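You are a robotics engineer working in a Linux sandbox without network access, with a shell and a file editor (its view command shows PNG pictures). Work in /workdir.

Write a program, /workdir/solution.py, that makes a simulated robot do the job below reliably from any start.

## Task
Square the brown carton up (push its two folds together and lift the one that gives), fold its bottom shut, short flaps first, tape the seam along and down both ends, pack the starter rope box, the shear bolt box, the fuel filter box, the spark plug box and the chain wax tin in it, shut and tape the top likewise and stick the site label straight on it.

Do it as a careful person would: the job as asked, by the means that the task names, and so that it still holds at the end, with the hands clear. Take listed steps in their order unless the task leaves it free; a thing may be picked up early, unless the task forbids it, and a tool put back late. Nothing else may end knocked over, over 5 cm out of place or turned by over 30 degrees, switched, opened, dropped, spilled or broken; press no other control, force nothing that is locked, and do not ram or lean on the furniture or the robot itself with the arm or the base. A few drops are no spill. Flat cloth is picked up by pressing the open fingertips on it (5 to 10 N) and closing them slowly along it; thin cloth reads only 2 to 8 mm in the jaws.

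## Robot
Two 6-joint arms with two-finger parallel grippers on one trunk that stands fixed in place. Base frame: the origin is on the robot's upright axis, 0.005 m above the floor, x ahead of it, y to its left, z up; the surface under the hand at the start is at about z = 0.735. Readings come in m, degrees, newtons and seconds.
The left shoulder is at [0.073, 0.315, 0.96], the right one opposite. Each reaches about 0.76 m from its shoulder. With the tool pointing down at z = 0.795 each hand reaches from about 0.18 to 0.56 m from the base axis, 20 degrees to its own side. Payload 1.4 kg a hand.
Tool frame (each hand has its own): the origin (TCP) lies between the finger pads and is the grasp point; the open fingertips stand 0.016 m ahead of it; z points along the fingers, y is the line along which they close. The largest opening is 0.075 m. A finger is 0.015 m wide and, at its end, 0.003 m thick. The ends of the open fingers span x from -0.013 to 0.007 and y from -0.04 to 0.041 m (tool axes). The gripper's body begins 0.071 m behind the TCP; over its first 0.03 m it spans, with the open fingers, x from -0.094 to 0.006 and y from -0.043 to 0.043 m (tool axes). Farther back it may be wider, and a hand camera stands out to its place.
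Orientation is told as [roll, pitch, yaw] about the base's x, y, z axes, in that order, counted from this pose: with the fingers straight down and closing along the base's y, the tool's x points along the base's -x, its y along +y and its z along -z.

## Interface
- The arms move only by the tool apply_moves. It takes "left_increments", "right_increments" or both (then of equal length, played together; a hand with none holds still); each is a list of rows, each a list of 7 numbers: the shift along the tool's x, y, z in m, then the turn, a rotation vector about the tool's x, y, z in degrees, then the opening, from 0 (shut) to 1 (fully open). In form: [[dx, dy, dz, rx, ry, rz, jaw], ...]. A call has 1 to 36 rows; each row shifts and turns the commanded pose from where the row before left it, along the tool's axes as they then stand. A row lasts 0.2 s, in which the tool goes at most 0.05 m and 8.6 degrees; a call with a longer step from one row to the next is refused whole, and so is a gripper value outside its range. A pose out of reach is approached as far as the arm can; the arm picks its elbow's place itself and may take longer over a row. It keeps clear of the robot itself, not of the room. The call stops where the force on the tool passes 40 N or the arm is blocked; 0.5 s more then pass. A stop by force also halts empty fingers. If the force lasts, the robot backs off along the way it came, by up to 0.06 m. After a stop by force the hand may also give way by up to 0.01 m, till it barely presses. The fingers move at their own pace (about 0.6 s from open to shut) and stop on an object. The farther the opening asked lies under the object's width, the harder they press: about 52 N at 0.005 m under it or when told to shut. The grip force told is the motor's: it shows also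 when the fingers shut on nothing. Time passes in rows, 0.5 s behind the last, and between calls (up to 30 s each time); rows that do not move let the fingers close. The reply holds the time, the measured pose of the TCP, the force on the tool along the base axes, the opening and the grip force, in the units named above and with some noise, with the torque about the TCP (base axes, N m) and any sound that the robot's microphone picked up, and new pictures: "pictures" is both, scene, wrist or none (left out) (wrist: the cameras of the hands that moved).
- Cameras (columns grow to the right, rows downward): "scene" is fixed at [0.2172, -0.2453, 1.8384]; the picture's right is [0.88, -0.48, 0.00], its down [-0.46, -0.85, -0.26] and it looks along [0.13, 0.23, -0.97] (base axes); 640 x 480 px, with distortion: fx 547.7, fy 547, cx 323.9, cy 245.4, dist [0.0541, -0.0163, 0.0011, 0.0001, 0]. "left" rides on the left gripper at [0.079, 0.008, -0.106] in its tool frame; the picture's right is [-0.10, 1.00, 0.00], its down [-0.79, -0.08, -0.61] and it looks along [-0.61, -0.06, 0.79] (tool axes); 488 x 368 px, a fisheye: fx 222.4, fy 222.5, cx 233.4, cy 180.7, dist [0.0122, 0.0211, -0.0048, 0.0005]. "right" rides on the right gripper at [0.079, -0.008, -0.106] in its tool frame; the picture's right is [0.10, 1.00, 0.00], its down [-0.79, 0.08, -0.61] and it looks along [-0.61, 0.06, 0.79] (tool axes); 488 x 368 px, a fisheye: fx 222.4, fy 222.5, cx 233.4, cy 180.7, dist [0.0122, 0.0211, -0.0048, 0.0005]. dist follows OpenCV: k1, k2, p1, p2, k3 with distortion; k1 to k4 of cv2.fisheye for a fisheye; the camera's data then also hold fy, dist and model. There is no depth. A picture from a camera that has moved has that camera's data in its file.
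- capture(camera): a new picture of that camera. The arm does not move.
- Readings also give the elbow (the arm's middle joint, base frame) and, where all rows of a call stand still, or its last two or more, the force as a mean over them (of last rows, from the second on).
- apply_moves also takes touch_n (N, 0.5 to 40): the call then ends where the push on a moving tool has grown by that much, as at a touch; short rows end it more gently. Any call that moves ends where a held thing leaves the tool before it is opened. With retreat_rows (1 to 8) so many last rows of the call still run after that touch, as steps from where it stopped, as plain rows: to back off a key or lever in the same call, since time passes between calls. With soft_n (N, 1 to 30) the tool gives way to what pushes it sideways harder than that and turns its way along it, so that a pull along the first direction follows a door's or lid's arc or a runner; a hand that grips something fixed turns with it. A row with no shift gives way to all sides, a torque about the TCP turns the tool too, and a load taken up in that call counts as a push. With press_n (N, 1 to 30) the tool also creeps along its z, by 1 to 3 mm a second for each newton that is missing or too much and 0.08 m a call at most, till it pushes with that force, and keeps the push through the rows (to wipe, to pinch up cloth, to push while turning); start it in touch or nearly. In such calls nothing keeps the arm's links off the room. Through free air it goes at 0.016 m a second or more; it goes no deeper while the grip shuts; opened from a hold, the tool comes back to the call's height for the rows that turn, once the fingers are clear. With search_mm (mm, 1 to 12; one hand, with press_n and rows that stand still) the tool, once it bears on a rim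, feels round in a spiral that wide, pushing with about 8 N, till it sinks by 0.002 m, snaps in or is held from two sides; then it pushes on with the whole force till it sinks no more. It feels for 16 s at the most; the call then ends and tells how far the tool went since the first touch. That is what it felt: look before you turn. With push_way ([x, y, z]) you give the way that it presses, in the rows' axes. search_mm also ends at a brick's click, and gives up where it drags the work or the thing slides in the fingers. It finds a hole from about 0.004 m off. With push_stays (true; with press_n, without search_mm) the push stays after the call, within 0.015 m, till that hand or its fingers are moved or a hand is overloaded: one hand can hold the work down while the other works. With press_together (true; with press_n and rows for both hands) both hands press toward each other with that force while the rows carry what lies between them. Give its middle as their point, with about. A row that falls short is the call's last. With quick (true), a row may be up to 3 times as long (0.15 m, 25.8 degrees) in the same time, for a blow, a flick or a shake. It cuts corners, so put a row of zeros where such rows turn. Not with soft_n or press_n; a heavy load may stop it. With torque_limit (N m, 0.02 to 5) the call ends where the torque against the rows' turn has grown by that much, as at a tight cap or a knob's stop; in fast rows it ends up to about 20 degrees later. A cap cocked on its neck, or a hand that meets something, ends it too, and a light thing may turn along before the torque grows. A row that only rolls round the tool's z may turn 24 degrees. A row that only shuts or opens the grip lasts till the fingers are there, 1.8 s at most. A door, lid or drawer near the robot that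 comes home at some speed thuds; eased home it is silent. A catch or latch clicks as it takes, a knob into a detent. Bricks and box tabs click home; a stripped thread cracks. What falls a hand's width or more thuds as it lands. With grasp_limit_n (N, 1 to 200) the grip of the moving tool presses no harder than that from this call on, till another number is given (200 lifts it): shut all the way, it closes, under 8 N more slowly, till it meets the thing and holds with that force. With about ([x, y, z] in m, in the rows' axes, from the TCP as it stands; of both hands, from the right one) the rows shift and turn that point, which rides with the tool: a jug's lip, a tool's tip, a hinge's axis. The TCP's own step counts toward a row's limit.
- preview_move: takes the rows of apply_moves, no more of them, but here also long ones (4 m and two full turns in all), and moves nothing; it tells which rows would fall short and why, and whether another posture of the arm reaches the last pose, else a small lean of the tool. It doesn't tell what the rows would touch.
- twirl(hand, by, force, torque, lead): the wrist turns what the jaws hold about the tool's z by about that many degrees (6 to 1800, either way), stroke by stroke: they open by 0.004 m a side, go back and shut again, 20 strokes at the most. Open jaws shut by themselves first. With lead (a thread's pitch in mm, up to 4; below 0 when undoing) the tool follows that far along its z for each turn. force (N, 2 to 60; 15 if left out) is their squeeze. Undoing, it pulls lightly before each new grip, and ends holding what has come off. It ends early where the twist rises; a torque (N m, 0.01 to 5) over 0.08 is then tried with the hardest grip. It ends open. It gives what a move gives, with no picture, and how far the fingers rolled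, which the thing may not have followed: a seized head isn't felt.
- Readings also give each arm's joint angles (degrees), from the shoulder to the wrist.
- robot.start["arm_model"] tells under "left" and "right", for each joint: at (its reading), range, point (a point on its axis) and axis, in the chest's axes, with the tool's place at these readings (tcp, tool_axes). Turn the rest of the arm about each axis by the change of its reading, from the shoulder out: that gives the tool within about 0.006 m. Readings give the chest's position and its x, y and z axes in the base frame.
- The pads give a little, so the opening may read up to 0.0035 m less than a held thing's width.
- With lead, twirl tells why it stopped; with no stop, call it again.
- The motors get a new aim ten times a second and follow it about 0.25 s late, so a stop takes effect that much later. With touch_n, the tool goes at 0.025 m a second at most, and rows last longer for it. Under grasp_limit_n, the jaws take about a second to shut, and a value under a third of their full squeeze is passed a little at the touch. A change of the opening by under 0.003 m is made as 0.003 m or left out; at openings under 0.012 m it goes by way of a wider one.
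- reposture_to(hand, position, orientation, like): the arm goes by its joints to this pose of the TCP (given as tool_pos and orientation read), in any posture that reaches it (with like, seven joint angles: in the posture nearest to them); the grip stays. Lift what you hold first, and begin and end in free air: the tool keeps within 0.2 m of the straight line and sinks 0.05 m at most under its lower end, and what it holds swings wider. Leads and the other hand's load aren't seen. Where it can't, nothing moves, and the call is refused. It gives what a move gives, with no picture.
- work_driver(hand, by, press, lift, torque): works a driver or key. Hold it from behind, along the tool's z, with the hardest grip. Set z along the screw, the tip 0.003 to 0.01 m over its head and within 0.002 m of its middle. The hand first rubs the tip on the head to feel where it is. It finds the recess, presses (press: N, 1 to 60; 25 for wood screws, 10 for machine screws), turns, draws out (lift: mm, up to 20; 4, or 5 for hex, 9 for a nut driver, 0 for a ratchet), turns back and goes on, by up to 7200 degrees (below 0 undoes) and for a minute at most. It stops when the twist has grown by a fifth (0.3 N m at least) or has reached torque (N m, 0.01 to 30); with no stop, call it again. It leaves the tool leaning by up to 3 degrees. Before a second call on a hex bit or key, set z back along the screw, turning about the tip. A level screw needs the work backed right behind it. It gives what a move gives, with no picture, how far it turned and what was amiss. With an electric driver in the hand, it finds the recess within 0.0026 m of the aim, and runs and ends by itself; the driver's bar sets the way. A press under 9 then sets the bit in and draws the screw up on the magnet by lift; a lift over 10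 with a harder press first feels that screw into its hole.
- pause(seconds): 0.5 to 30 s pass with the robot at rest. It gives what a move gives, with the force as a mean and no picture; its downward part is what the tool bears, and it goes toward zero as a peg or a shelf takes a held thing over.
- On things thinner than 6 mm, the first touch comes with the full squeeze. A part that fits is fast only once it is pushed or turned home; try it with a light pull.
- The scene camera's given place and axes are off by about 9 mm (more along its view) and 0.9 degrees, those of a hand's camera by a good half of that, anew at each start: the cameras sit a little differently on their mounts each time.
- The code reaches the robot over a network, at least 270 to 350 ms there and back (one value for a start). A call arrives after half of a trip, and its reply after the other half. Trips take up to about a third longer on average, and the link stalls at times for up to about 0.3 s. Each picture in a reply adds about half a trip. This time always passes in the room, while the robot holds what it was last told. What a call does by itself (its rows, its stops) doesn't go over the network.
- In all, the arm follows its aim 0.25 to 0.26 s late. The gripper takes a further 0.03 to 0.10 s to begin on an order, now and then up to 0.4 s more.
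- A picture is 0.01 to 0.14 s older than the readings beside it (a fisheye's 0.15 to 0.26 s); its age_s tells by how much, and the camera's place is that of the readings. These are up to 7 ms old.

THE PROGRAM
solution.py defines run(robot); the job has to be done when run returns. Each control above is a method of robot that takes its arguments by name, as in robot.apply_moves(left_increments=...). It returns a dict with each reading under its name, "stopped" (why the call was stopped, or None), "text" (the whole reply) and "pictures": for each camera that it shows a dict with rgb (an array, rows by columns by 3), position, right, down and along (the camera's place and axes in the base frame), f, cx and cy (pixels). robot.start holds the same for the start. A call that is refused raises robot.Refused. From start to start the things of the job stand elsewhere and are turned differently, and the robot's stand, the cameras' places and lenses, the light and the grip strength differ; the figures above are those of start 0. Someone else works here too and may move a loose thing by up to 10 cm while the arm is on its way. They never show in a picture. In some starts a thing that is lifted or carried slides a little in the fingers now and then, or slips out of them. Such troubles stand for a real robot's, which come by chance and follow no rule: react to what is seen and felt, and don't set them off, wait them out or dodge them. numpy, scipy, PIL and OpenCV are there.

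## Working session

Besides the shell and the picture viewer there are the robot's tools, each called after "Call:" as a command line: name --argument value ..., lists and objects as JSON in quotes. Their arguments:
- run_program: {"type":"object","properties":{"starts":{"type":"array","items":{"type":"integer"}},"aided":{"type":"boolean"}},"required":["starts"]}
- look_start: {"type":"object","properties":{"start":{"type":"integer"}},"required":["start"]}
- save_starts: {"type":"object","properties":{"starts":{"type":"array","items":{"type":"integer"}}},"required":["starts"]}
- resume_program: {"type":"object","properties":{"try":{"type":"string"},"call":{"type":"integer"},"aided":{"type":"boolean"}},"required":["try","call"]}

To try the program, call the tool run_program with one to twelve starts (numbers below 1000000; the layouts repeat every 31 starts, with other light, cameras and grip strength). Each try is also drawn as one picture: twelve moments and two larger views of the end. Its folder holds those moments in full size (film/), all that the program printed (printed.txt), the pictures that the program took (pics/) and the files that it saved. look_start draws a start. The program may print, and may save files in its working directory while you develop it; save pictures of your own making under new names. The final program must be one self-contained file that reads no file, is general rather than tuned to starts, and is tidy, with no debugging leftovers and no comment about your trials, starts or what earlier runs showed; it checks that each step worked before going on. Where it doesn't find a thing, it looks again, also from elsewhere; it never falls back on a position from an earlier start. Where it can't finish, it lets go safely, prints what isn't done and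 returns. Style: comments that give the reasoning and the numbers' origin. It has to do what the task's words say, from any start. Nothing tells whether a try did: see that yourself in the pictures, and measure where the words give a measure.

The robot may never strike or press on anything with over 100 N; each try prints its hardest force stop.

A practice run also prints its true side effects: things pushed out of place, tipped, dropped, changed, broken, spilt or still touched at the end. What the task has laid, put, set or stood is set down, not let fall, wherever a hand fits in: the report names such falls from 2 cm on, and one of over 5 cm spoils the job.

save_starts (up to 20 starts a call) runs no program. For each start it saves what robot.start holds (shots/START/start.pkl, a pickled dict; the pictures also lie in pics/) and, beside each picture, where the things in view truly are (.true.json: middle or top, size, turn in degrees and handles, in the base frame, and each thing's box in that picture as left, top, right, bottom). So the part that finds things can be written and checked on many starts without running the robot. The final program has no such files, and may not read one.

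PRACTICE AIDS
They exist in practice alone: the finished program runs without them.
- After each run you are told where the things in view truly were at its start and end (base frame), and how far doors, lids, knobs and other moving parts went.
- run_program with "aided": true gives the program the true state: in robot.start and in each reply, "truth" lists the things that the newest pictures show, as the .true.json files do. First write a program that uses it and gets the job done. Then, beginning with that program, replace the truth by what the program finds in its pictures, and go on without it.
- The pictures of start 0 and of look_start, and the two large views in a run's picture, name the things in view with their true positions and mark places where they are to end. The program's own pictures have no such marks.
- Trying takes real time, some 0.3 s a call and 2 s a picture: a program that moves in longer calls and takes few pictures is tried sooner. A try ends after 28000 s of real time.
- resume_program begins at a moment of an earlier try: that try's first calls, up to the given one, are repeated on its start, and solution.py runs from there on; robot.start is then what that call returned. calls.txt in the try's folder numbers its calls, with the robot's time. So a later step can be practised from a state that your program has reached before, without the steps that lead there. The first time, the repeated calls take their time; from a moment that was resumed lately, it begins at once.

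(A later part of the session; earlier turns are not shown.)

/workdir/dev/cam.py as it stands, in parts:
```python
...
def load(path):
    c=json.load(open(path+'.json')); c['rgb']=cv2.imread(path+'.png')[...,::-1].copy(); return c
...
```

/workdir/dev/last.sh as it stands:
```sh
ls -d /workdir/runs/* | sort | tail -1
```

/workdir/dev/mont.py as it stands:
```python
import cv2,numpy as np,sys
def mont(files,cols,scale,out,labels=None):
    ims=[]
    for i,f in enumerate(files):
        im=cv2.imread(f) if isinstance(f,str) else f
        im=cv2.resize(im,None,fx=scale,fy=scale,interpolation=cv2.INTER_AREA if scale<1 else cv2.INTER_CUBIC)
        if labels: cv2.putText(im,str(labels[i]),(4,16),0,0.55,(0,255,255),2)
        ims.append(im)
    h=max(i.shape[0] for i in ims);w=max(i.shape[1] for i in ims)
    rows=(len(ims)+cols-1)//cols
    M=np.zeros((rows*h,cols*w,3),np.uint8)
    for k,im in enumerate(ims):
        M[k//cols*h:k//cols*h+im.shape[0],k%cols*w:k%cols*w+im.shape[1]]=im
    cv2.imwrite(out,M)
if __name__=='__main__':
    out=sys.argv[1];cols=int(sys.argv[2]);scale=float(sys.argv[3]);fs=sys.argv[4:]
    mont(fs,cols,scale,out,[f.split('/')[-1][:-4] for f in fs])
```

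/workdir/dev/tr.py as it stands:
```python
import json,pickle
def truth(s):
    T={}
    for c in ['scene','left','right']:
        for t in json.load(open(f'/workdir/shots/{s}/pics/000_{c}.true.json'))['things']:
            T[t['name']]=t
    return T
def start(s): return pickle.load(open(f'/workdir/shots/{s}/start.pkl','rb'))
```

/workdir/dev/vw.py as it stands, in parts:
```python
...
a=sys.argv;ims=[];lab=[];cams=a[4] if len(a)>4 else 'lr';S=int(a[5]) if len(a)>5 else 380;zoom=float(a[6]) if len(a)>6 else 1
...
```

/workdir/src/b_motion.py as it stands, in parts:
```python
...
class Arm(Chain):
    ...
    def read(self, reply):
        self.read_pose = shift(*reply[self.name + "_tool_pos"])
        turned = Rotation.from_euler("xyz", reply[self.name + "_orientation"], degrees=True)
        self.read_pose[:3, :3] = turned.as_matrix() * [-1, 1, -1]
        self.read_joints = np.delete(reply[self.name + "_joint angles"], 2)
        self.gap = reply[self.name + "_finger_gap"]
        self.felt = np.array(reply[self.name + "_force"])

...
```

```bash
cd /workdir && cat src/e_sight.py && cat /tmp/src_old9/h_carrying.py | sed -n 1,80p && cat dev/env.py dev/mk.py && ls dev benches 2>/dev/null | head -80
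```

```text
# ---------------------------------------------------------------- finding things in pictures

# Colours with the table taken as neutral grey of brightness 1: the hue and how far it may be off,
# the least and greatest saturation, and the least brightness.
COLOURS = {"card": (31, 7, 0.25, 0.6, 0.35), "tape": (29, 9, 0.55, 1, 0.35),
           "blue": (220, 20, 0.22, 1, 0.6), "red": (0, 11, 0.28, 1, 0.5),
           "green": (124, 30, 0.22, 1, 0.4), "yellow": (47, 8, 0.36, 1, 0.6),
           "orange": (20, 7, 0.36, 1, 0.6), "gun": (14, 24, 0.45, 1, 0.45),
           "white": (0, 360, -1, 0.16, 1.3), "table": (0, 360, -1, 0.09, 0.62)}


def ramp(value, width):
    return np.clip(value / width, -1, 1)


def sample(image, pixels):
    """An image's values at pixels of any shape; zero outside."""
    grid = np.float32(pixels).reshape(len(pixels), -1, 2)
    values = cv2.remap(image, grid, None, cv2.INTER_LINEAR)
    return values.reshape(pixels.shape[:-1] + image.shape[2:])


def rims(faces, count=6):
    """Points round each face, close enough together for a fisheye's bent lines."""
    shares = (np.arange(count) / count)[:, None]
    points = faces[:, :, None] + (np.roll(faces, -1, 1) - faces)[:, :, None] * shares
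    return points.reshape(len(faces), -1, 3)


def silhouette(view, faces):
    mask = np.zeros(view.rgb.shape[:2], np.uint8)
    points = apply(view.inverse, rims(faces))
    for outline in view.pixels(points[points[..., 2].max(1) > 0]):
        cv2.fillPoly(mask, [np.int32(outline * 16)], 1, shift=4)
    return mask


def unhidden(view):
    """1 where a picture shows the room, 0 where it shows the robot or the lens's rim."""
    rows, columns = view.rgb.shape[:2]
    hidden = np.uint8(norm(np.dstack(np.meshgrid(range(columns), range(rows))) - view.centre)
                      > 1.08 * view.focal[0])
    for arm, (_, gap) in view.states.items():
        frames = arm.links(view.joints(arm))
        wedge = np.array([[a[i - 1], a[i], b[i], b[i - 1]] for a, b in zip(FINGER, FINGER[1:])
                          for i in range(4)]) + gap / 2 * Y
        hidden |= silhouette(view, apply(frames[-1], np.vstack([wedge, wedge * [1, -1, 1], PALM])))
        balls = moved(view.inverse, body_balls(frames))
        for ball in balls[(balls[:, 3] > 0.01) & (balls[:, 2] > balls[:, 3])]:
            size = view.focal[0] * np.arcsin(ball[3] / norm(ball[:3]))
            cv2.circle(hidden, np.int32(view.pixels(ball[:3])).tolist(), int(size), 1, -1)
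    return 1 - cv2.dilate(hidden, np.ones((9, 9)))


def balance(views):
    """Learn the table's colour in one camera: the bluish grey among all that is seen at its height."""
    ground = np.mgrid[0.3:0.62:0.01, -0.45:0.45:0.01, 0:1].reshape(3, -1).T
    shown = np.vstack([sample(view.rgb * unhidden(view)[..., None], view.project(ground))
                       for view in views]).astype(float)
    shown = shown[shown.min(1) > 50]
    warmth = (shown[:, 0] - shown[:, 2]) / shown.sum(1)
    low, high = np.percentile(warmth, [8, 40])
    return np.median(shown[(warmth > low) & (warmth < high)], axis=0)


def evidence(view, colour):
    """For each pixel: 1 if it has the colour, -1 if not, 0 if that can't be told."""
    if not view.maps:
        view.maps["hsv"] = cv2.cvtColor(np.float32(view.rgb / view.arm.grey), cv2.COLOR_RGB2HSV)
        view.maps["unhidden"] = unhidden(view)
    if colour not in view.maps:
        hue, saturation, value = np.moveaxis(view.maps["hsv"], -1, 0)
        middle, off, least, most, bright = COLOURS[colour]
        found = np.min([ramp(off - np.abs(wrap(hue - middle)), 3), ramp(value - bright, 0.15),
                        ramp(saturation - least, 0.1)], axis=0)
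        pale = ramp(most + 0.04 * (most == 1) - saturation, 0.04)
        # What is too deep a brown for card may be tape on it as well as the roll beside it.
        found = np.minimum(found, np.maximum(pale, 0) if colour == "card" else pale)
        # Closing wipes out print and slits.
        found = cv2.morphologyEx(np.float32(found), cv2.MORPH_CLOSE, np.ones((5, 5)))
        view.maps[colour] = found * view.maps["unhidden"]
    return view.maps[colour]


CELL = 0.005
GROUND = np.dstack(np.mgrid[0.05:0.95:CELL, -0.85:0.85:CELL])


def from_above(views, colour, height):
    """What the views say of a colour on a level plane; only what lies in it shows alike in all."""
    plane = np.dstack([GROUND, np.full(GROUND.shape[:2], height)])
    said = np.array([sample(evidence(view, colour), view.project(plane))
                     / norm(plane - view.pose[:3, 3]) ** 2 for view in views])
    return np.float32(said.sum(0) / (np.abs(said).sum(0) + 0.3))


def likely_places(plan, faces, yaws):
    """(score, x, y, yaw) for each yaw, best first: where the faces, seen from above, lie on the
    colour and have none of it round them."""
    reach = int(norm(faces[..., :2]).max() / CELL) + 4
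    places = []
    for yaw in yaws:
        inside = np.zeros((2 * reach + 1,) * 2, np.float32)
        for face in apply(turn(Z, yaw), faces):
            cv2.fillPoly(inside, [np.int32((face[:, 1::-1] / CELL + reach) * 16)], 1, shift=4)
        around = cv2.dilate(inside, np.ones((7, 7))) - inside
        score = cv2.filter2D(plan, -1, inside / inside.sum() - around / around.sum(),
                             borderType=cv2.BORDER_CONSTANT) / 2
        places.append((score.max(), *GROUND.reshape(-1, 2)[score.argmax()], yaw))
    return sorted(places, reverse=True)


def outline_misses(view, colour, faces, reach):
    """Along a model's outline: which of its rim points show, their outward normals and lengths in
    the picture, and how far out (in pixels; nan if nowhere near) the colour ends there."""
    ends = view.project(rims(faces, 12))
    middles = ends[:, 1::2].reshape(-1, 2)
    along = (np.roll(ends[:, ::2], -1, 1) - ends[:, ::2]).reshape(-1, 2)
    normals = unit(along[:, ::-1] * [1, -1])
    mask, found = np.float32(silhouette(view, faces)), evidence(view, colour)
    sides = sample(mask, middles - 1.5 * normals) - sample(mask, middles + 1.5 * normals)
    shows = np.flatnonzero((np.abs(sides) > 0.6) & (sample(view.maps["unhidden"], middles) > 0))
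    if not len(shows):
        return shows, np.zeros((0, 2)), np.zeros(0), np.zeros(0)
    normals = normals[shows] * np.sign(sides[shows, None])
    steps = np.arange(-reach - 3, reach + 3.1, 0.5)
    profile = sample(found, middles[shows, None] + steps[:, None] * normals[:, None])
    runs = cv2.blur(profile, (5, 1))
    inner, outer = runs[:, 3:-9], -runs[:, 9:-3]
    edge = (inner + outer) * (np.minimum(inner, outer) > 0.25)
    best = (edge * (1 - 0.25 * (steps[6:-6] / max(reach, 8)) ** 2)).argmax(1)
    misses = np.where(edge.max(1) > 0, steps[6:-6][best], np.nan)
    return shows, normals, np.minimum(norm(along[shows]), 25), misses


Fit = namedtuple("Fit", "values match shown doubt")
# How far from the outline, in pixels, the edges are sought in each round of a fit.
FROM_AFAR = (30, 25, 20, 14, 10, 7, 5, 4, 3, 3)


def fit(views, model, values, doubt, reaches=FROM_AFAR[3:]):
    """Adjust a model's values until its outlines lie on the colours' edges in all the views.

    model(values) gives {colour: faces}. match is the share of the outline that lies within two
    pixels of an edge, shown the outline's length in pixels, doubt what is left of the first doubt.
    """
    first, doubt = np.array(values, float), np.array(doubt, float)
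    values = first.copy()
    for reach in reaches:
        parts = model(values)
        varied = [model(values + change) for change in np.diag(doubt * 1e-3)]
        normal, slope = np.eye(len(values)), (first - values) / doubt
        matched = shown = 0.0
        for colour, faces in parts.items():
            points = np.array([rims(each[colour], 12)[:, 1::2].reshape(-1, 3)
                               for each in [parts] + varied])
            for view in views:
                shows, normals, lengths, misses = outline_misses(view, colour, faces, max(reach, 6))
                pixels = view.project(points[:, shows])
                effect = ((pixels[1:] - pixels[0]) * normals).sum(-1) / 1e-3
                # About every 20 pixels of outline count as one measurement good to a pixel; close
                # by, where a pixel is under 1.5 mm, that is the unit instead.
                size = np.maximum(0.0015 * view.focal[0] / norm(points[0, shows] - view.pose[:3, 3]), 1)
                lengths = lengths / size
                weights = np.nan_to_num(lengths / 20 / (size ** 2 + (2.5 * misses / reach) ** 2))
                normal += effect * weights @ effect.T
                slope += effect @ (weights * np.nan_to_num(misses))
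                matched += lengths[np.abs(misses) <= 2 * size].sum()
                shown += lengths.sum()
        values += np.linalg.solve(normal, slope) * doubt
    return Fit(values, matched / max(shown, 1), shown, np.sqrt(np.diag(inv(normal))) * doubt)


# ---------------------------------------------------------------- taking and putting down

GENTLE_GRIP = 12  # newtons; a light box is spoilt by a hard grip


def persist(step, *arguments, tries=3):
    """Do a step that starts from what it sees; try again if it fails."""
    for left in reversed(range(tries)):
        try:
            return step(*arguments)
        except Failed as trouble:
            if not left:
                raise
            print(f"Once more, since {trouble}.")
            back_off(arguments[0])


def back_off(bench):
    """Draw the empty hands back along their fingers, and up."""
    for arm in bench.arms:
        if not arm.load.blocks:
            ways = [(cost, [Aim(shift(z=up) @ arm.pose @ shift(z=-back))]) for cost, back, up in
                    ((0, 0.05, 0.04), (0.002, 0.06, 0), (0.002, 0, 0.06), (0.01, 0.02, 0.01))]
            path = rate(ways, lambda path: room(arm, path, CHEST)).option
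            if path:
                bench.move({arm: path}, speed=0.06)


def take(bench, arm, thing, plan, width, force):
    """Grasp a thing at the end of the path that plan() gives, and lift it."""
    path = bench.reach_for(thing, lambda: {arm: plan()})[arm]
    bench.move({arm: path}, speed=0.08)
    bench.move({arm: [path[-1]._replace(gap=0)]}, grasp_limit_n=force)
    if abs(arm.gap - width) > 0.007:
        bench.move({arm: path[::-1]}, speed=0.06)
        raise Failed(f"the grasp missed the {thing.name}")
    arm.load = thing.as_load(arm.pose)
    thing.pose = None
    bench.move({arm: [Aim(shift(z=0.05) @ path[-1].pose)]}, speed=0.06)


def gauge(arm, thing, views):
    """See how a thing sits in the jaws: it may have slid or swivelled between them."""
    def pose(v):
        return arm.pose @ nudge([v[0], 0, v[1], 0, v[2], 0]) @ arm.load.seat

    found = fit(views, lambda v: {thing.colour: apply(pose(v), thing.faces)}, [0, 0, 0], [0.006, 0.006, 6], FROM_AFAR)
    LOG('  gauge #%d' % G.n, thing.name, found.values * [1e3, 1e3, 1], found.match, found.shown, found.doubt * [1e3, 1e3, 1])
    if found.match > 0.5:
        arm.load = thing.as_load(arm.pose, pose(found.values))


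def grasps_of(good, arm):
    """Paths that put the jaws across a box's width, or across the tin, half way down."""
    gap = min(good.size[1] + 0.022, OPENING)
    outward = np.degrees(np.arctan2(*(good.pose - arm.shoulder)[1::-1, 3]))
    yaws = outward + np.arange(-75, 76, 25) if good.round else yaw_of(good.pose) + np.array([0, 180])
    for yaw, pitch, lean in itertools.product(yaws, (-5, -2, 1, 5, 12, 24, 36, 48, -12), (0, -8, 8, -16, 16)):
        # Held off its middle, a box swivels between the pads.
        along = 0.012 * sin(pitch)
        pose = placed(*good.pose[:3, 3], yaw) @ hand([along, 0, good.size[2] / 2 - 0.001], 0, pitch, lean)
        yield (abs(pitch) / 6000 + abs(lean) / 2000 + abs(wrap(yaw - outward)) / 1e5,
               [Aim(shift(z=0.05) @ pose @ shift(z=-0.035), gap), Aim(shift(z=0.05) @ pose, gap),
                Aim(pose, gap)])


def lowering(pose, load, gap):
    """The path that sets a load down at a pose, with the gap to which the jaws will open."""
    return [Aim(shift(z=height) @ pose @ inv(load.seat), gap) for height in (0.06, 0.01, -0.001)]


def take_good(bench, arm, good, room_after):
    """Take a thing to pack by a grasp for which room_after(load) says that it can be put down."""
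    def plan():
        blocks = bench.obstacles(good)

        def room_for(path):
            spare = room(arm, path, blocks)
# exec'd by offline scripts: loads src + helpers
import sys,glob,pickle,time,os,json
sys.path.insert(0,'/workdir/dev')
for _f in sorted(glob.glob('/workdir/src/*.py')): exec(compile(open(_f).read(),_f,'exec'))
from tr import truth,start
from mont import mont
np.set_printoptions(precision=3,suppress=True,linewidth=200)
def load_survey(s,cal=True):
    d=glob.glob('/workdir/runs/042_start%d'%s)[0];st,A=pickle.load(open(d+'/survey.pkl','rb'));arms={}
    for n,a in A.items():
        arms[n]=Arm(n,start(s));arms[n].__dict__.update({k:x for k,x in a.items() if k!='shoulder'})
    views=[]
    for x in st:
        v=View.__new__(View);v.__dict__.update(x);v.arm=arms[x['arm']];v.states={arms[n]:q for n,q in x['states'].items()};views.append(v)
    arms=list(arms.values())
    if cal:
        for a,(z,m,sh,cl) in zip(arms,pickle.load(open(d+'/cal.pkl','rb'))): a.zero_error=z;a.mount=m;a.shoulder=shift(*sh-.74*Z);a.cloud=cl-.74*Z
    for v in views: v.place()
    for a in arms: a.grey=balance([v for v in views if v.arm is a])
    return views,arms,d
def drawpoly(im,v,P,col,k=1,closed=True):
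    P=np.asarray(P,float);Q=np.vstack([np.linspace(a,b,8) for a,b in zip(P,np.roll(P,-1,0))]);uv=v.pixels(apply(inv(v.pose),Q))
    cv2.polylines(im,[np.int32(((uv+.5)*k-.5)*16)],True,col,1,cv2.LINE_AA,4)
def big(v,k): return cv2.resize(v.rgb[...,::-1],None,fx=k,fy=k,interpolation=cv2.INTER_CUBIC)

def outline(im,v,faces,col=(255,0,255)):
    cv2.drawContours(im,cv2.findContours(silhouette(v,faces),cv2.RETR_LIST,cv2.CHAIN_APPROX_NONE)[0],-1,col,1)
class FakeRobot:
    class Refused(Exception): pass
    def __init__(s,n): s.start=start(n)
def replay_survey(s):
    views,arms,d=load_survey(s,False);b=Bench(FakeRobot(s));b.left,b.right=b.arms=arms;it=iter(views)
    for v in views:v.maps={}
    b.swing=lambda *a,**k:None;b.look=lambda *a:[next(it),next(it)]
    b.survey();del b.swing,b.look;return b,views
def fake_bench(s):
    f='/workdir/dev/benches/%d.pkl'%s
    if os.path.exists(f):
        b=Bench(FakeRobot(s));thaw(b,f);return b
    b=Bench(FakeRobot(s));T=truth(s);z0=[t for t in T.values() if 'box' in t['name']][0]['foot_top_z'][0]
    for a in b.arms: a.shoulder=Chain(a.side,z0).shoulder;a.aim=Aim(a.links(SURVEY[-1])[-1],0);a.gap=0
    I=T['brown carton inside'];b.carton.pose=placed(*I['top'][:2],0,I['yaw'])@shift(.075,.045)
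    for t in b.things[2:]:
        n=[k for k in T if k.endswith(t.name)]
        if n: t.pose=placed(*T[n[0]]['centre'][:2],t.height,T[n[0]]['yaw']+90*(t is b.label))
    return b
exec(open('/workdir/dev/freeze.py').read())
def LOG(*a): pass
def DBG(*a): pass
def STATE(*a): return ""
CFG={}
def dry(b,verbose=False):
    "make a bench run without a robot: moves succeed at once, things are where expected"
    b.rows=0
    def call(control,**k):
        b.rows+=max([len(v) for n,v in k.items() if n.endswith('increments')]+[0])+4
        for a in b.arms:
            q=a.joints_for(shift(*.02*unit(a.aim.force)*(norm(a.aim.force)>18))@a.aim.pose)[0];a.read_joints=q-a.zero_error-a.strain(q,a.aim)[1]
            if a.aim.gap>0 or not a.load.blocks: a.gap=a.aim.gap
            if 'grasp_limit_n' in k and a.name+'_increments' in k:
                t=min([t for t in b.things if t.pose is not None],key=lambda t:distance_to(t.blocks(),np.r_[a.tip,0][None]));a.gap=t.size[1] if isinstance(t,Good) else .022 if t is b.gun else .003
        return {'stopped':None,'heard':'rip snap'}
    b.call=call;b.look=lambda *a:[None]
    for t in b.things: t.refit=lambda *a,**k:True
    return b
def load_views(run,*ns,state=None):
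    d=glob.glob('/workdir/runs/%03d_start%s'%tuple(map(int,run.split('_'))))[0];b=Bench(FakeRobot(0));thaw(b,d+'/'+state+'.pkl' if state else sorted(glob.glob(d+'/state*.pkl'))[-1]);arms={a.name:a for a in b.arms};out=[]
    for n in ns:
        for f in sorted(glob.glob(d+'/views/%03d_[lr]*.pkl'%n)):
            x=pickle.load(open(f,'rb'));v=View.__new__(View);v.__dict__.update(x);v.arm=arms[x['arm']];v.states={arms[k]:q for k,q in x['states'].items()};v.place();out.append(v)
    return b,out
def topview(b,extra=(),k=330):
    im=np.full((int(.95*k),int(1.6*k),3),40,np.uint8)
    def px(P): P=np.asarray(P);return np.int32(np.c_[(.85-P[:,1])*k,(.95-P[:,0])*k])
    def hull(bl): return cv2.convexHull(px(apply(bl[0],np.array(list(itertools.product((-1,1),repeat=3)))*bl[1])))
    if b.table is not None: cv2.fillPoly(im,[px(apply(b.table,TABLE_TOP[0]))],(110,110,110))
    C=dict(white=(230,230,230),card=(100,150,190),gun=(60,60,220),blue=(255,80,0),red=(0,0,255),green=(0,200,0),yellow=(0,230,230),orange=(0,130,255))
    for t in b.things:
        for bl in t.blocks(): cv2.fillPoly(im,[hull(bl)],C[t.colour])
    for bl in list(extra)+CHEST: cv2.polylines(im,[hull(bl)],True,(255,0,255),1)
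    return im
def state(run,k):
    d=glob.glob('/workdir/runs/%03d_start%s'%tuple(map(int,run.split('_'))))[0];b=Bench(FakeRobot(0));thaw(b,d+('/state%02d.pkl'%k if k!='f' else '/fail.pkl'));return b
def watch(b):
    "dry bench that prints the least distance between the arms in two-handed moves"
    m=b.move
    def mv(paths,speed=.12,**k):
        if speed<.2 and max(map(len,paths.values()))>1:
            P={a:paths.get(a,[a.aim]) for a in b.arms};n=max(map(len,P.values()));d=[]
            for i in range(n):
                l,r=(P[a][min(i,len(P[a])-1)] for a in b.arms);A,B=(arm_balls(a.links(a.joints_for(x.pose)[0]),x.gap or 0,a.load) for a,x in zip(b.arms,(l,r)))
                d.append((norm(A[:,None,:3]-B[:,:3])-A[:,3:]-B[:,3]).min())
            if min(d)<.03: print('   arms apart',np.round(np.array(d)*1e3).astype(int))
        return m(paths,speed,**k)
    b.move=mv;return b
def TRUE(*a): return ""
class G: n=0;seen={}
_dry0=dry
def dry(b,**k):
    global gauge
    gauge=lambda *a:None
    return _dry0(b,**k)
def INSIDE(*a): return ""
# mk.py [from=RUN_startS:STEP] [stop=K] [dbg=N] [x=extra.py]  -> solution.py (dev build)
import sys,glob,pickle
A=dict(a.split('=') for a in sys.argv[1:]);C={k:int(v) for k,v in A.items() if k in('stop','dbg','split')}
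if 'cams' in A: C['cams']=A['cams']
if 'from' in A:
    r,k=A['from'].split(':');r,s=r.split('_');d=glob.glob('/workdir/runs/%03d_start%s'%(int(r),s))[0];C['src']=d+'/state%02d.pkl'%int(k);C['first']=int(A.get('first',k))
    print('resume',d.split('/')[-1],pickle.load(open(C['src'],'rb'))[1]['n'])
s=''.join(open(f).read() for f in sorted(glob.glob('/workdir/src/*.py')))+'\nCFG=%r\n'%C+open('/workdir/dev/freeze.py').read()+open('/workdir/dev/hook.py').read()+(open(A['x']).read() if 'x' in A else '')
compile(s,'solution.py','exec');open('/workdir/solution.py','w').write(s)
dev:
b.sh
benches
cal
cam.py
dry.py
e1.py
e10.py
e11.py
e12.py
e13.py
e14.py
e15.py
e16.py
e17.py
e18.py
e19.py
e2.py
e20.py
e21.py
e22.py
e23.py
e24.py
e3.py
e4.py
e5.py
e6.py
e7.py
e8.py
e9.py
env.py
freeze.py
hook.py
kfit.py
last.sh
lay.py
lg.sh
lib0.py
lib1.py
lp.sh
mk.py
mont.py
ov.py
sm.py
sub.py
tp.py
tr.py
vw.py
x_a.py
x_b.py
x_grip.py
x_gun.py
x_mu.py
x_poke.py
x_self.py
x_survey.py
```

```bash
cd /workdir && cat dev/hook.py; cat /tmp/t4.py; ls /workdir; ls /tmp/*.py | tail -30; sed -n 1,75p src/c_cameras.py
```

```text
# ======== dev hook
np.set_printoptions(precision=3,suppress=True,linewidth=220)
class G: n=0;t=0;b=None;f=None;truth={};seen={};views=[]
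def LOG(*a):
    if G.f is None: G.f=open('log.txt','w')
    print(*['%.4g'%x if isinstance(x,float) else x for x in a],file=G.f,flush=True)
def TRUE():
    S=G.seen
    return ' '.join('%s=%d'%(''.join(w[0] for w in n.split()),t['now']) for n,t in sorted(S.items()) if 'now' in t and abs(t['now'])>2 and n not in('back wall','right wall'))+''.join(' %s=%s %d'%(n[:5],S[n]['centre'][:2],S[n]['yaw']) for n in ('brown carton',) if n in S)
def STATE(b,arms=None):
    return ' '.join('|%s e%s %.0fd F%s g%d'%(a.name[0],((apply(a.pose,a.aim.at)-apply(a.aim.pose,a.aim.at))*1e3).round().astype(int),norm(change_of(a.pose,a.aim.pose)[3:]),a.felt.round().astype(int),a.gap*1e3) for a in arms or b.arms)
def DBG(tag,level=1):
    b=G.b
    if level<=CFG.get('dbg',1):
        r=_call(b,'apply_moves',**{a.name+'_increments':[[0]*6+[float(a.aim.gap/OPENING)]] for a in b.arms},pictures=CFG.get('cams','both'))
        for a in b.arms:
            if a.name in r['pictures']: View(r['pictures'][a.name],a,b.arms)
    LOG('  >',tag,'#%d t=%.0f'%(G.n,G.t),STATE(b),TRUE())
_call0=Rig.call
def _call(s,control,**k):
    G.n+=1
    r=_call0(s,control,**k);G.t=r['t']
    G.seen={t['name'].replace('brown carton ',''):t for t in r.get('truth',[])};G.truth.update(G.seen)
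    odd={a:v for a,v in r.items() if not a.startswith(('left_','right_','chest','left joints','right joints','stopped ')) and a not in('t','text','truth','pictures','stops so far') and v}
    if 'scene' in (r.get('pictures') or {}): os.makedirs('views',exist_ok=True);pickle.dump(dict(r['pictures']['scene']),open('views/%03d_scene.pkl'%G.n,'wb'))
    if odd and list(odd)!=['heard'] or 'thud' in str(odd): LOG('  !! #%d'%G.n,odd,STATE(s))
    return r
Rig.call=_call
_move=Rig.move
def _mv(s,paths,speed=.12,rest=0,**k):
    n=CFG.get('split',0);L=max(map(len,paths.values()))
    if not n or speed>.2 or L<=n: return _move(s,paths,speed,rest,**k)
    h=''
    for i in range(0,L,n):
        r=_move(s,{a:p[i:i+n] or p[-1:] for a,p in paths.items()},speed,rest*(i+n>=L),**k);h+=r['heard'];DBG('%d/%d'%(min(i+n,L),L))
    return dict(r,heard=h)
Rig.move=_mv
_vinit=View.__init__
def _vi(s,*a):
    _vinit(s,*a);s.n=G.n;os.makedirs('views',exist_ok=True)
    pickle.dump(dict(s.__dict__,arm=s.arm.name,states={a.name:x for a,x in s.states.items()}),open('views/%03d_%s.pkl'%(G.n,s.arm.name),'wb'))
View.__init__=_vi
_acc=Thing.accept
def _ac(s,f):
    old=s.pose;r=_acc(s,f)
    if G.n>18 or not r: LOG('  fit #%d'%G.n,s.name,'' if r else 'NO',f.values[:2],np.round(f.values[2:]).astype(int),'m%.2f %d'%(f.match,f.shown),'' if old is None else 'd%s'%np.round(np.r_[(f.values[:2]-old[:2,3])*1e3,wrap(f.values[2]-yaw_of(old))]).astype(int),TRUE() if s.name=='carton' else '')
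    return r
Thing.accept=_ac
_finit=Failed.__init__
def _fi(s,*a): _finit(s,*a);LOG('  FAILED #%d'%G.n,*a)
Failed.__init__=_fi
def run(robot):
    import traceback
    first=0;src=CFG.get('src')
    if src:
        class R0: start=pickle.load(open('/workdir/shots/0/start.pkl','rb'))
        b=Bench(R0);b.robot=robot;m=thaw(b,src);G.n=m['n'];first=CFG['first'];G.truth=m.get('truth',{})
    else: b=Bench(robot)
    G.b=b
    try:
        for k,(name,step) in enumerate(STEPS):
            if k<first: continue
            freeze(b,'state%02d.pkl'%k,n=G.n,truth=G.truth)
            if k>=CFG.get('stop',99): break
            LOG('== %d %s #%d t=%.0f'%(k,name,G.n,G.t));step(b)
        else: freeze(b,'state%02d.pkl'%(k+1),n=G.n,truth=G.truth)
        if 'extra' in globals(): extra(b);freeze(b,'state99.pkl',n=G.n,truth=G.truth)
        LOG('== END #%d t=%.0f'%(G.n,G.t))
    except Exception as e:
        LOG(traceback.format_exc() if not isinstance(e,Failed) else ' <- '.join('%s:%d'%(x.name,x.lineno) for x in traceback.extract_tb(e.__traceback__)[::-1]));freeze(b,'fail.pkl',n=G.n,truth=G.truth);print('FAIL',e)
        CFG['dbg']=9;DBG('fail')
def peek(b,arm,P,ways):
    for yaw,pitch,d in ways:
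        aim=Aim(hand(P,yaw,pitch)@turn(Y,-20)@shift(z=-d)@turn(Y,20)@shift(*FINGERTIP-arm.mount[:3,3]),0)
        if room(arm,[aim],b.obstacles()+b.other_arm(arm))>.005: b.travel({arm:aim});b.look([arm]);LOG('peek',G.n,yaw,pitch,d);return
    LOG('no peek')
def INSIDE(b):
    c=G.truth['brown carton'];F=placed(*c['centre'][:2],0,c['yaw'])@shift(y=-.077);F=F@turn(Z,180*(F[0,1]<0));z=.96-b.left.shoulder[2,3]
    return ' '.join('%s%s y%d t%s;'%(g.name.split()[1],(apply(inv(F),np.array(t['centre'])-z*Z)*1e3).round().astype(int),wrap(t['yaw']-c['yaw'],180),t.get('tilt','')) for g in b.goods for t in [G.seen.get(g.name)] if t and norm(np.array(t['centre'][:2])-F[:2,3])<.13)
exec(open('/workdir/dev/env.py').read())
b=watch(dry(state(sys.argv[1],int(sys.argv[2]))))
for n,f in STEPS[int(sys.argv[2]):]:
    t=time.time();f(b);print(n,b.rows,round(time.time()-t,1),b.carton.pose[:2,3],yaw_of(b.carton.pose).round())
dev
pics
runs
shots
solution.py
src
start0
v
/tmp/a.py
/tmp/c2.py
/tmp/e.py
/tmp/g.py
/tmp/g1.py
/tmp/p1.py
/tmp/scan.py
/tmp/scan2.py
/tmp/scan3.py
/tmp/t.py
/tmp/t1.py
/tmp/t2.py
/tmp/t3.py
/tmp/t4.py
/tmp/t5.py
/tmp/t6.py
/tmp/t7.py
/tmp/t7b.py
/tmp/t8.py


# ---------------------------------------------------------------- the cameras and their calibration

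def camera_pose(picture):
    pose = shift(*picture["position"])
    axes = np.column_stack([picture["right"], picture["down"], picture["along"]])
    pose[:3, :3] = Rotation.from_matrix(axes).as_matrix()
    return pose


class View:
    """A picture from a hand's fisheye camera, with the state of both arms when it was taken."""

    def __init__(self, picture, arm, arms):
        self.rgb = np.ascontiguousarray(picture["rgb"], np.uint8)
        self.focal = np.array([picture["f"], picture["fy"]])
        self.centre = np.array([picture["cx"], picture["cy"]])
        self.lens = np.r_[picture["dist"][::-1], 1]
        self.arm = arm
        self.states = {each: (each.joints - each.zero_error, each.gap) for each in arms}
        self.maps = {}
        self.place()

    def joints(self, arm):
        return self.states[arm][0] + arm.zero_error

    def place(self):
        self.pose = self.arm.links(self.joints(self.arm))[-1] @ self.arm.mount
        self.inverse = inv(self.pose)

    def project(self, points):
        return self.pixels(apply(self.inverse, points))

    def pixels(self, points):
        """Where points of the camera's frame show."""
        angle = np.minimum(np.arctan2(norm(points[..., :2]), points[..., 2]), 1.6)
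        radius = angle * np.polyval(self.lens, angle ** 2)
        return unit(points[..., :2]) * radius[..., None] * self.focal + self.centre

    def rays(self, pixels):
        flat = (pixels - self.centre) / self.focal
        angles = np.linspace(0, 1.6, 400)
        angle = np.interp(norm(flat), angles * np.polyval(self.lens, angles ** 2), angles)[..., None]
        return np.concatenate([unit(flat) * np.sin(angle), np.cos(angle)], -1)


def features(view, sisters):
    """SIFT features as rays and descriptors. What stays dark in all pictures of one camera is its
    own gripper or the lens's rim, and is left out."""
    usual = np.percentile([other.rgb[..., 1] for other in sisters], 85, axis=0)
    free = cv2.erode(np.uint8(usual > 0.6 * np.median(usual)), np.ones((9, 9)))
    sift = cv2.SIFT_create(1500, contrastThreshold=0.015)
    points, marks = sift.detectAndCompute(cv2.cvtColor(view.rgb, cv2.COLOR_RGB2GRAY), free)
    # OpenCV's doubling of the picture moves its key points by a quarter of a pixel.
    return (view.rays(np.array([point.pt for point in points]) - 0.25),
            np.sqrt(marks / marks.sum(1, keepdims=True)))


def matches(one, two, pose_one, pose_two):
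    """Index pairs of features that look alike and agree with one motion of the camera."""
    alike = one[1] @ two[1].T
    i, j = np.arange(len(alike)), alike.argmax(1)
    best, mutual = alike[i, j], alike.argmax(0)[j] == i
    alike[i, j] = 0
    a, b = one[0] @ pose_one[:3, :3].T, two[0][j] @ pose_two[:3, :3].T
    roughly = np.abs(np.cross(a, b) @ unit(pose_two[:3, 3] - pose_one[:3, 3])) < 0.25
    keep = mutual & (1 - best < 0.7 * (1 - alike.max(1))) & roughly & ((a * b).sum(1) > 0.5)
    if keep.sum() < 15:
        return np.zeros((0, 2), int)
    a, b = one[0][keep], two[0][j[keep]]
    _, agree = cv2.findEssentialMat(a[:, :2] / a[:, 2:], b[:, :2] / b[:, 2:], np.eye(3),
                                    cv2.RANSAC, 0.99, 0.008)
    return np.c_[i, j][keep][(agree[:, 0] > 0) & (agree.sum() >= 12)]
```

```bash
cd /workdir && ls -lt dev | head -8; cat dev/x_a.py; echo -----; cat dev/x_b.py; echo ----; cat dev/freeze.py dev/lg.sh dev/sub.py; ls dev/benches; nproc; free -g | head -2
```

```text
total 232
-rw-r--r-- 1 agent agent 1374 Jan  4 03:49 x_a.py
-rw-r--r-- 1 agent agent  910 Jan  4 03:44 tp.py
-rwxr-xr-x 1 agent agent  174 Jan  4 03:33 lg.sh
-rw-r--r-- 1 agent agent 5837 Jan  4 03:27 env.py
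-rw-r--r-- 1 agent agent 4754 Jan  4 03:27 hook.py
-rw-r--r-- 1 agent agent 1194 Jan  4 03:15 freeze.py
-rw-r--r-- 1 agent agent 1068 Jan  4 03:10 x_b.py
def LB(tag):
    DBG(tag);t=G.seen.get('site label',{});LOG('      ',t.get('centre'),t.get('size'),t.get('yaw'),t.get('tilt'),t.get('foot_top_z'),G.seen.get('label feeder',{}).get('centre'))
def extra(b):
    L,R=b.arms;lab=b.label;F=ahead(b.carton.top)@shift(.025,.03,CARD);LOG(F[:3,3])
    def at(a,dip,x=0,z=0,gap=0): return Aim(F@shift(.057-.099*cos(a)+x,0,.099*sin(a)+z)@turn(Y,dip)@hand(0*Z,-90,0,90),gap)
    def dab(x,z,f=0): return touching(F,[x,0,z-.003],hand(0*Z,80,30),[.006,0,TIP],-f*Z,.019)
    P=[at(43,30,0,.04),at(43,30),at(30,30),at(17,30),at(5,30),at(5,30,0,.004,.012),at(5,30,-.012,.004,.012),at(5,30,-.04,.006,.012),at(5,30,-.05,.05,.012)];P.append(off(P[-1],.13*Y+.03*Z))
    LOG([round(room(L,[p],b.obstacles(b.carton)),3) for p in P],room(R,[dab(.04,0)],swept_by(L,P[4:])))
    peek(b,R,F[:3,3]+.02*Z,[(y,p,d) for d in(.22,.25,.3,.35) for p in(60,50,40) for y in(90,80,70,60,50)])
    b.travel({L:Aim(shift(z=.03)@P[0].pose)})
    b.move({L:P[:2]},speed=.05);LB('touch')
    b.move({L:P[2:5]},speed=.05);LB('down')
    b.travel({R:dab(.04,.05)});b.move({R:[dab(.04,0),dab(.04,0,6),dab(.04,0),dab(.04,.012),dab(.0,.012),dab(0,0),dab(0,0,6)]},speed=.05);LB('press')
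    for a in P[5:]: b.move({L:[a]},speed=.04);LB('pull')
    b.move({R:[dab(0,0),dab(.0,.015),dab(-.04,.015),dab(-.04,0),dab(-.04,0,6),dab(-.04,0),dab(-.04,.06)]},speed=.05);LB('press')
-----
def extra(b):
    left,right=b.arms;seat=right.load.seat
    top, blocks = ahead(b.carton.top), b.obstacles(b.carton)
    stroke = choose_path(right, stroke_paths(top, right.load.seat), blocks, "tape the seam")
    shut = choose_path(left, shutting_paths(top), blocks, "hold the flaps shut")
    b.travel({left: shut[0], right: stroke[0]})
    b.move({left: shut}, speed=0.05);DBG('shut')
    top=shift(*left.miss[:2])@top;wall=.126
    def at(x, z, slant, push=(0, 0), yaw=0.0):
            attitude = turn(Z, yaw) @ turn(X, 90) @ turn(Z, slant - 90) @ inv(seat)
            return touching(top, [x, 0, z], attitude, apply(seat, ROLLER), [push[0], 0, push[1]], None)
    def go(*P):
        b.move({right:[at(*p) for p in P]},speed=.05);DBG(P[-1]);LOG(right.joints_for(right.aim.pose)[1])
    s=-9
    go((wall+.015,0,18,(0,0),s),(wall+.012,-.048,16,(0,0),s),(wall,-.048,13,(0,0),s))
    for f in (3,6): go((wall,-.048,13,(-f,0),s))
    for z,a in ((-.038,13),(-.028,14),(-.018,16),(-.008,18)): go((wall,z,a,(-6,0),s))
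    go((wall,.004,20,(0,0),s/2),(wall,.026,22))
----
import pickle,io,time,os,glob
def _pack(x,b):
    if isinstance(x,Thing): return ('@thing',b.things.index(x))
    if isinstance(x,Arm): return ('@arm',b.arms.index(x))
    if isinstance(x,(Aim,Load)): return ('@'+type(x).__name__,tuple(_pack(y,b) if isinstance(y,Thing) else y for y in x))
    if isinstance(x,list): return [_pack(y,b) for y in x]
    return x
def _unpack(x,b):
    if isinstance(x,list): return [_unpack(y,b) for y in x]
    if isinstance(x,tuple) and len(x)==2 and isinstance(x[0],str) and x[0][0]=='@':
        return b.things[x[1]] if x[0]=='@thing' else b.arms[x[1]] if x[0]=='@arm' else Aim(*x[1]) if x[0]=='@Aim' else Load(b.gun if x[1][0] else None,*x[1]) if len(x[1])==5 else Load(_unpack(x[1][0],b),*x[1][1:])
    return x
def freeze(b,f,**more):
    pickle.dump(([{k:_pack(v,b) for k,v in o.__dict__.items() if k!='robot' and not callable(v)} for o in [b]+b.arms+b.things],more),open(f,'wb'))
def thaw(b,f):
    S,more=pickle.load(open(f,'rb'))
    for o,d in zip([b]+b.arms+b.things,S): o.__dict__.update({k:_unpack(v,b) for k,v in d.items() if k not in('faces','boxes','colour','middle','weight','centre') and (isinstance(o,Carton) or k!='yaws')})
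    return more
cat ${1:-$(/workdir/dev/last.sh)}/log.txt | sed -E 's/ p\[[^]]*\]//g; s/ g0.000//g; s/ [a-z][bt]f=0//g; s/\[ +/[/g; s/  +/ /g; s/ (bbf|fbf|lbf|rbf|lw)=9[0-9]//g; s/brown=//'
import glob
def sub(f,a,b,n=1):
    f=f if '/' in f or '.' in f else glob.glob('/workdir/src/%s_*.py'%f)[0]
    s=open(f).read(); assert a in s,(f,a); assert n!=1 or s.count(a)==1,('many',f,a); open(f,'w').write(s.replace(a,b))
14.pkl
2.pkl
20.pkl
24.pkl
29.pkl
6.pkl
2
               total        used        free      shared  buff/cache   available
Mem:               3           0           3           0           0           3
```

```bash
cd /workdir && ls runs/080*; tail -22 runs/080*/solution.py 2>/dev/null | cut -c1-330; sh dev/lg.sh runs/080_start20 | cut -c1-200 | tail -32; du -sh runs; df -h /workdir | tail -1
```

```text
calls.txt
film
film.png
log.txt
pics
printed.txt
solution.py
state24.pkl
state99.pkl
views
        LOG(traceback.format_exc() if not isinstance(e,Failed) else ' <- '.join('%s:%d'%(x.name,x.lineno) for x in traceback.extract_tb(e.__traceback__)[::-1]));freeze(b,'fail.pkl',n=G.n,truth=G.truth);print('FAIL',e)
        CFG['dbg']=9;DBG('fail')
def peek(b,arm,P,ways):
    for yaw,pitch,d in ways:
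        aim=Aim(hand(P,yaw,pitch)@turn(Y,-20)@shift(z=-d)@turn(Y,20)@shift(*FINGERTIP-arm.mount[:3,3]),0)
        if room(arm,[aim],b.obstacles()+b.other_arm(arm))>.005: b.travel({arm:aim});b.look([arm]);LOG('peek',G.n,yaw,pitch,d);return
    LOG('no peek')
def INSIDE(b):
    c=G.truth['brown carton'];F=placed(*c['centre'][:2],0,c['yaw'])@shift(y=-.077);F=F@turn(Z,180*(F[0,1]<0));z=.96-b.left.shoulder[2,3]
    return ' '.join('%s%s y%d t%s;'%(g.name.split()[1],(apply(inv(F),np.array(t['centre'])-z*Z)*1e3).round().astype(int),wrap(t['yaw']-c['yaw'],180),t.get('tilt','')) for g in b.goods for t in [G.seen.get(g.name)] if t and norm(np.array(t['centre'][:2])-F[:2,3])<.13)
def LB(tag):
    DBG(tag);t=G.seen.get('site label',{});LOG('      ',t.get('centre'),t.get('size'),t.get('yaw'),t.get('tilt'),t.get('foot_top_z'),G.seen.get('label feeder',{}).get('centre'))
def extra(b):
    L=b.left;lab=b.label
    def at(x,z,psi,dip,k,gap): return Aim(lab.pose@shift(-.043+x,0,z)@turn(Y,dip)@hand(0*Z,psi-90*k,0,90*k),gap)
    def path(*o): return [at(-.04,.03,*o,.03),at(-.03,0,*o,.03),at(0,0,*o,.03),at(-.01,0,*o,0),at(-.03,.0,*o,0),at(-.04,.03,*o,0),at(-.04,.07,*o,0),at(-.04,.13,*o,0)]
    o=choose([(abs(psi)/3000+abs(dip-25)/2000,(psi,dip,k)) for psi in(0,-15,-30) for dip in(20,25,30) for k in(1,-1)],lambda o:room(L,path(*o),b.obstacles(lab)),'x');LOG(o)
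    P=b.reach_for(lab,lambda:{L:path(*o)})[L]
    peek(b,b.right,lab.pose[:3,3]+.03*Z,[(y,p,d) for d in(.25,.3,.35) for p in(60,50,40) for y in(70,60,50)])
    b.move({L:P[:3]},speed=.05);LB('in')
    b.move({L:[P[2]._replace(gap=0)]},grasp_limit_n=20);LB('shut')
    for a in P[3:]: b.move({L:[a]},speed=.04);LB('pull')
(0, 25, 1)
 fit #255 label [0.509 0.199] [-1] m1.00 179 d[-2 1 0] 
peek 257 70 60 0.25
 > in #259 t=790 |l e[0 -1 3] 1d F[-2 0 1] g30 |r e[-2 -2 -1] 0d F[-3 -1 1] g0 btf=90 ftf=90 rtf=90 [0.464, -0.167] -169
 [0.517, 0.196, 0.811] [0.076, 0.114, 0.0] -91 0 [0.811, 0.812] [0.543, 0.196, 0.774]
 > shut #261 t=793 |l e[3 -1 8] 2d F[-5 0 4] g0 |r e[-2 -2 -1] 0d F[-2 -3 1] g0 btf=90 ftf=90 rtf=90 [0.464, -0.167] -169
 [0.518, 0.196, 0.819] [0.076, 0.114, 0.0] -91 0 [0.811, 0.827] [0.543, 0.196, 0.774]
 > pull #263 t=796 |l e[2 0 8] 1d F[2 1 -1] g0 |r e[-2 -2 -1] 0d F[-2 -2 1] g0 btf=90 ftf=90 rtf=90 [0.464, -0.167] -169
 [0.508, 0.198, 0.819] [0.076, 0.114, 0.0] -91 0 [0.811, 0.827] [0.543, 0.196, 0.774]
 > pull #265 t=799 |l e[-1 2 2] 0d F[1 0 -2] g0 |r e[-2 -2 -1] 0d F[-1 -3 2] g0 btf=90 ftf=90 rtf=90 [0.464, -0.167] -169
 [0.483, 0.201, 0.816] [0.076, 0.114, 0.0] -91 21 [0.803, 0.829] [0.543, 0.196, 0.774]
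 > pull #267 t=802 |l e[-2 1 1] 1d F[1 0 -3] g0 |r e[-2 -2 -1] 0d F[-2 -2 1] g0 btf=90 ftf=90 rtf=90 [0.464, -0.167] -169
 [0.472, 0.2, 0.83] [0.076, 0.114, 0.0] -91 20 [0.811, 0.85] [0.543, 0.196, 0.774]
 > pull #269 t=805 |l e[-1 0 3] 0d F[0 1 -2] g0 |r e[-2 -2 -1] 0d F[-2 -3 1] g0 btf=90 ftf=90 rtf=90 [0.464, -0.167] -169
 [0.466, 0.198, 0.858] [0.076, 0.114, 0.0] -91 39 [0.825, 0.891] [0.543, 0.196, 0.774]
 > pull #271 t=809 |l e[-2 0 3] 1d F[0 1 -2] g0 |r e[-2 -2 -1] 0d F[-2 -2 0] g0 btf=90 ftf=90 rtf=90 [0.464, -0.167] -169
 [0.466, 0.198, 0.918] [0.076, 0.114, 0.0] -91 38 [0.885, 0.951] [0.543, 0.196, 0.774]
== END #271 t=809
1.6G	runs
/dev/vda        252G  3.3G   78G   5% /
```

```bash
cd /workdir && cat dev/vw.py | head -20; ls runs/081*/views | tr '\n' ' '; python3 - <<'E'
exec(open('/workdir/dev/env.py').read())
import cv2
fs=sorted(glob.glob('/workdir/runs/080*/views/271_[lr]*.pkl'))+sorted(glob.glob('/workdir/runs/081*/views/*_[lr]*.pkl'))[1:3]+sorted(glob.glob('/workdir/runs/081*/views/*_[lr]*.pkl'))[-2:]
print(fs)
I=[pickle.load(open(f,'rb'))['rgb'][...,::-1] for f in fs]
cv2.imwrite('/workdir/v/a.png',np.vstack([np.hstack(I[0::2]),np.hstack(I[1::2])]))
E
```

```text
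# vw.py RUN_start first last [cams=lrs] [size] [zoom]: pictures by call number (l,r wrist; s scene)
import sys;exec(open('/workdir/dev/env.py').read());import cam
a=sys.argv;ims=[];lab=[];cams=a[4] if len(a)>4 else 'lr';S=int(a[5]) if len(a)>5 else 380;zoom=float(a[6]) if len(a)>6 else 1
for run in a[1].split(','):
  d=glob.glob('/workdir/runs/%03d_start%s'%tuple(map(int,run.split('_'))))[0];fs=sorted(glob.glob(d+'/views/*.pkl'));last=int(fs[-1].split('/')[-1][:3])
  ns=[int(x) for x in a[2].split(',')] if ',' in a[2] else range(int(a[2])%(last+1),int(a[3])%(last+1)+1)
  b=Bench(FakeRobot(0));thaw(b,sorted(glob.glob(d+'/state*.pkl'))[-1]);P=np.r_[(b.carton.pose[:2,3] if b.carton.pose is not None else [.42,0]),.82]
  for f in fs:
    n,c=os.path.basename(f)[:-4].split('_')
    if int(n) not in ns or c[0] not in cams: continue
    x=pickle.load(open(f,'rb'));im=np.ascontiguousarray(x['rgb'][...,::-1])
    if c=='scene':
        R=np.array([x['right'],x['down'],x['along']]);pr=lambda P:(lambda p:p[:2]/p[2]*x['f']+[x['cx'],x['cy']])(R@(P-x['position']));w=.33/zoom
        im=cv2.warpAffine(im,cv2.getAffineTransform(np.float32([pr(P),pr(P-w*Y),pr(P+w*X)]),np.float32([[S/2,S*.375],[S,S*.375],[S/2,-S*.125]])),(S,int(S*.75)),flags=cv2.INTER_CUBIC)
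    else:
        im=cv2.getRectSubPix(im,(int(488/zoom),int(368/zoom)),(243.5-20*(zoom>1),183.5-20*(zoom>1)));im=cv2.resize(im[::-1,::-1],(S,int(S*.75)),interpolation=cv2.INTER_AREA if S*zoom<488 else cv2.INTER_CUBIC)
    ims.append(im);lab.append(n+c[0])
mont(ims,min(len(ims),max(1,1560//S)//len(cams)*len(cams)),1,'/workdir/v/a.png',lab)
273_right.pkl 276_left.pkl 276_right.pkl 278_left.pkl 278_right.pkl 281_left.pkl 281_right.pkl 283_left.pkl 283_right.pkl 285_left.pkl 285_right.pkl 287_left.pkl 287_right.pkl 289_left.pkl 289_right.pkl 291_left.pkl 291_right.pkl 293_left.pkl 293_right.pkl Traceback (most recent call last):
  File "<stdin>", line 1, in <module>
  File "<string>", line 4, in <module>
  File "/workdir/src/z_run.py", line 9, in <module>
    ("short", fold_short_flaps),
              ^^^^^^^^^^^^^^^^
NameError: name 'fold_short_flaps' is not defined
```

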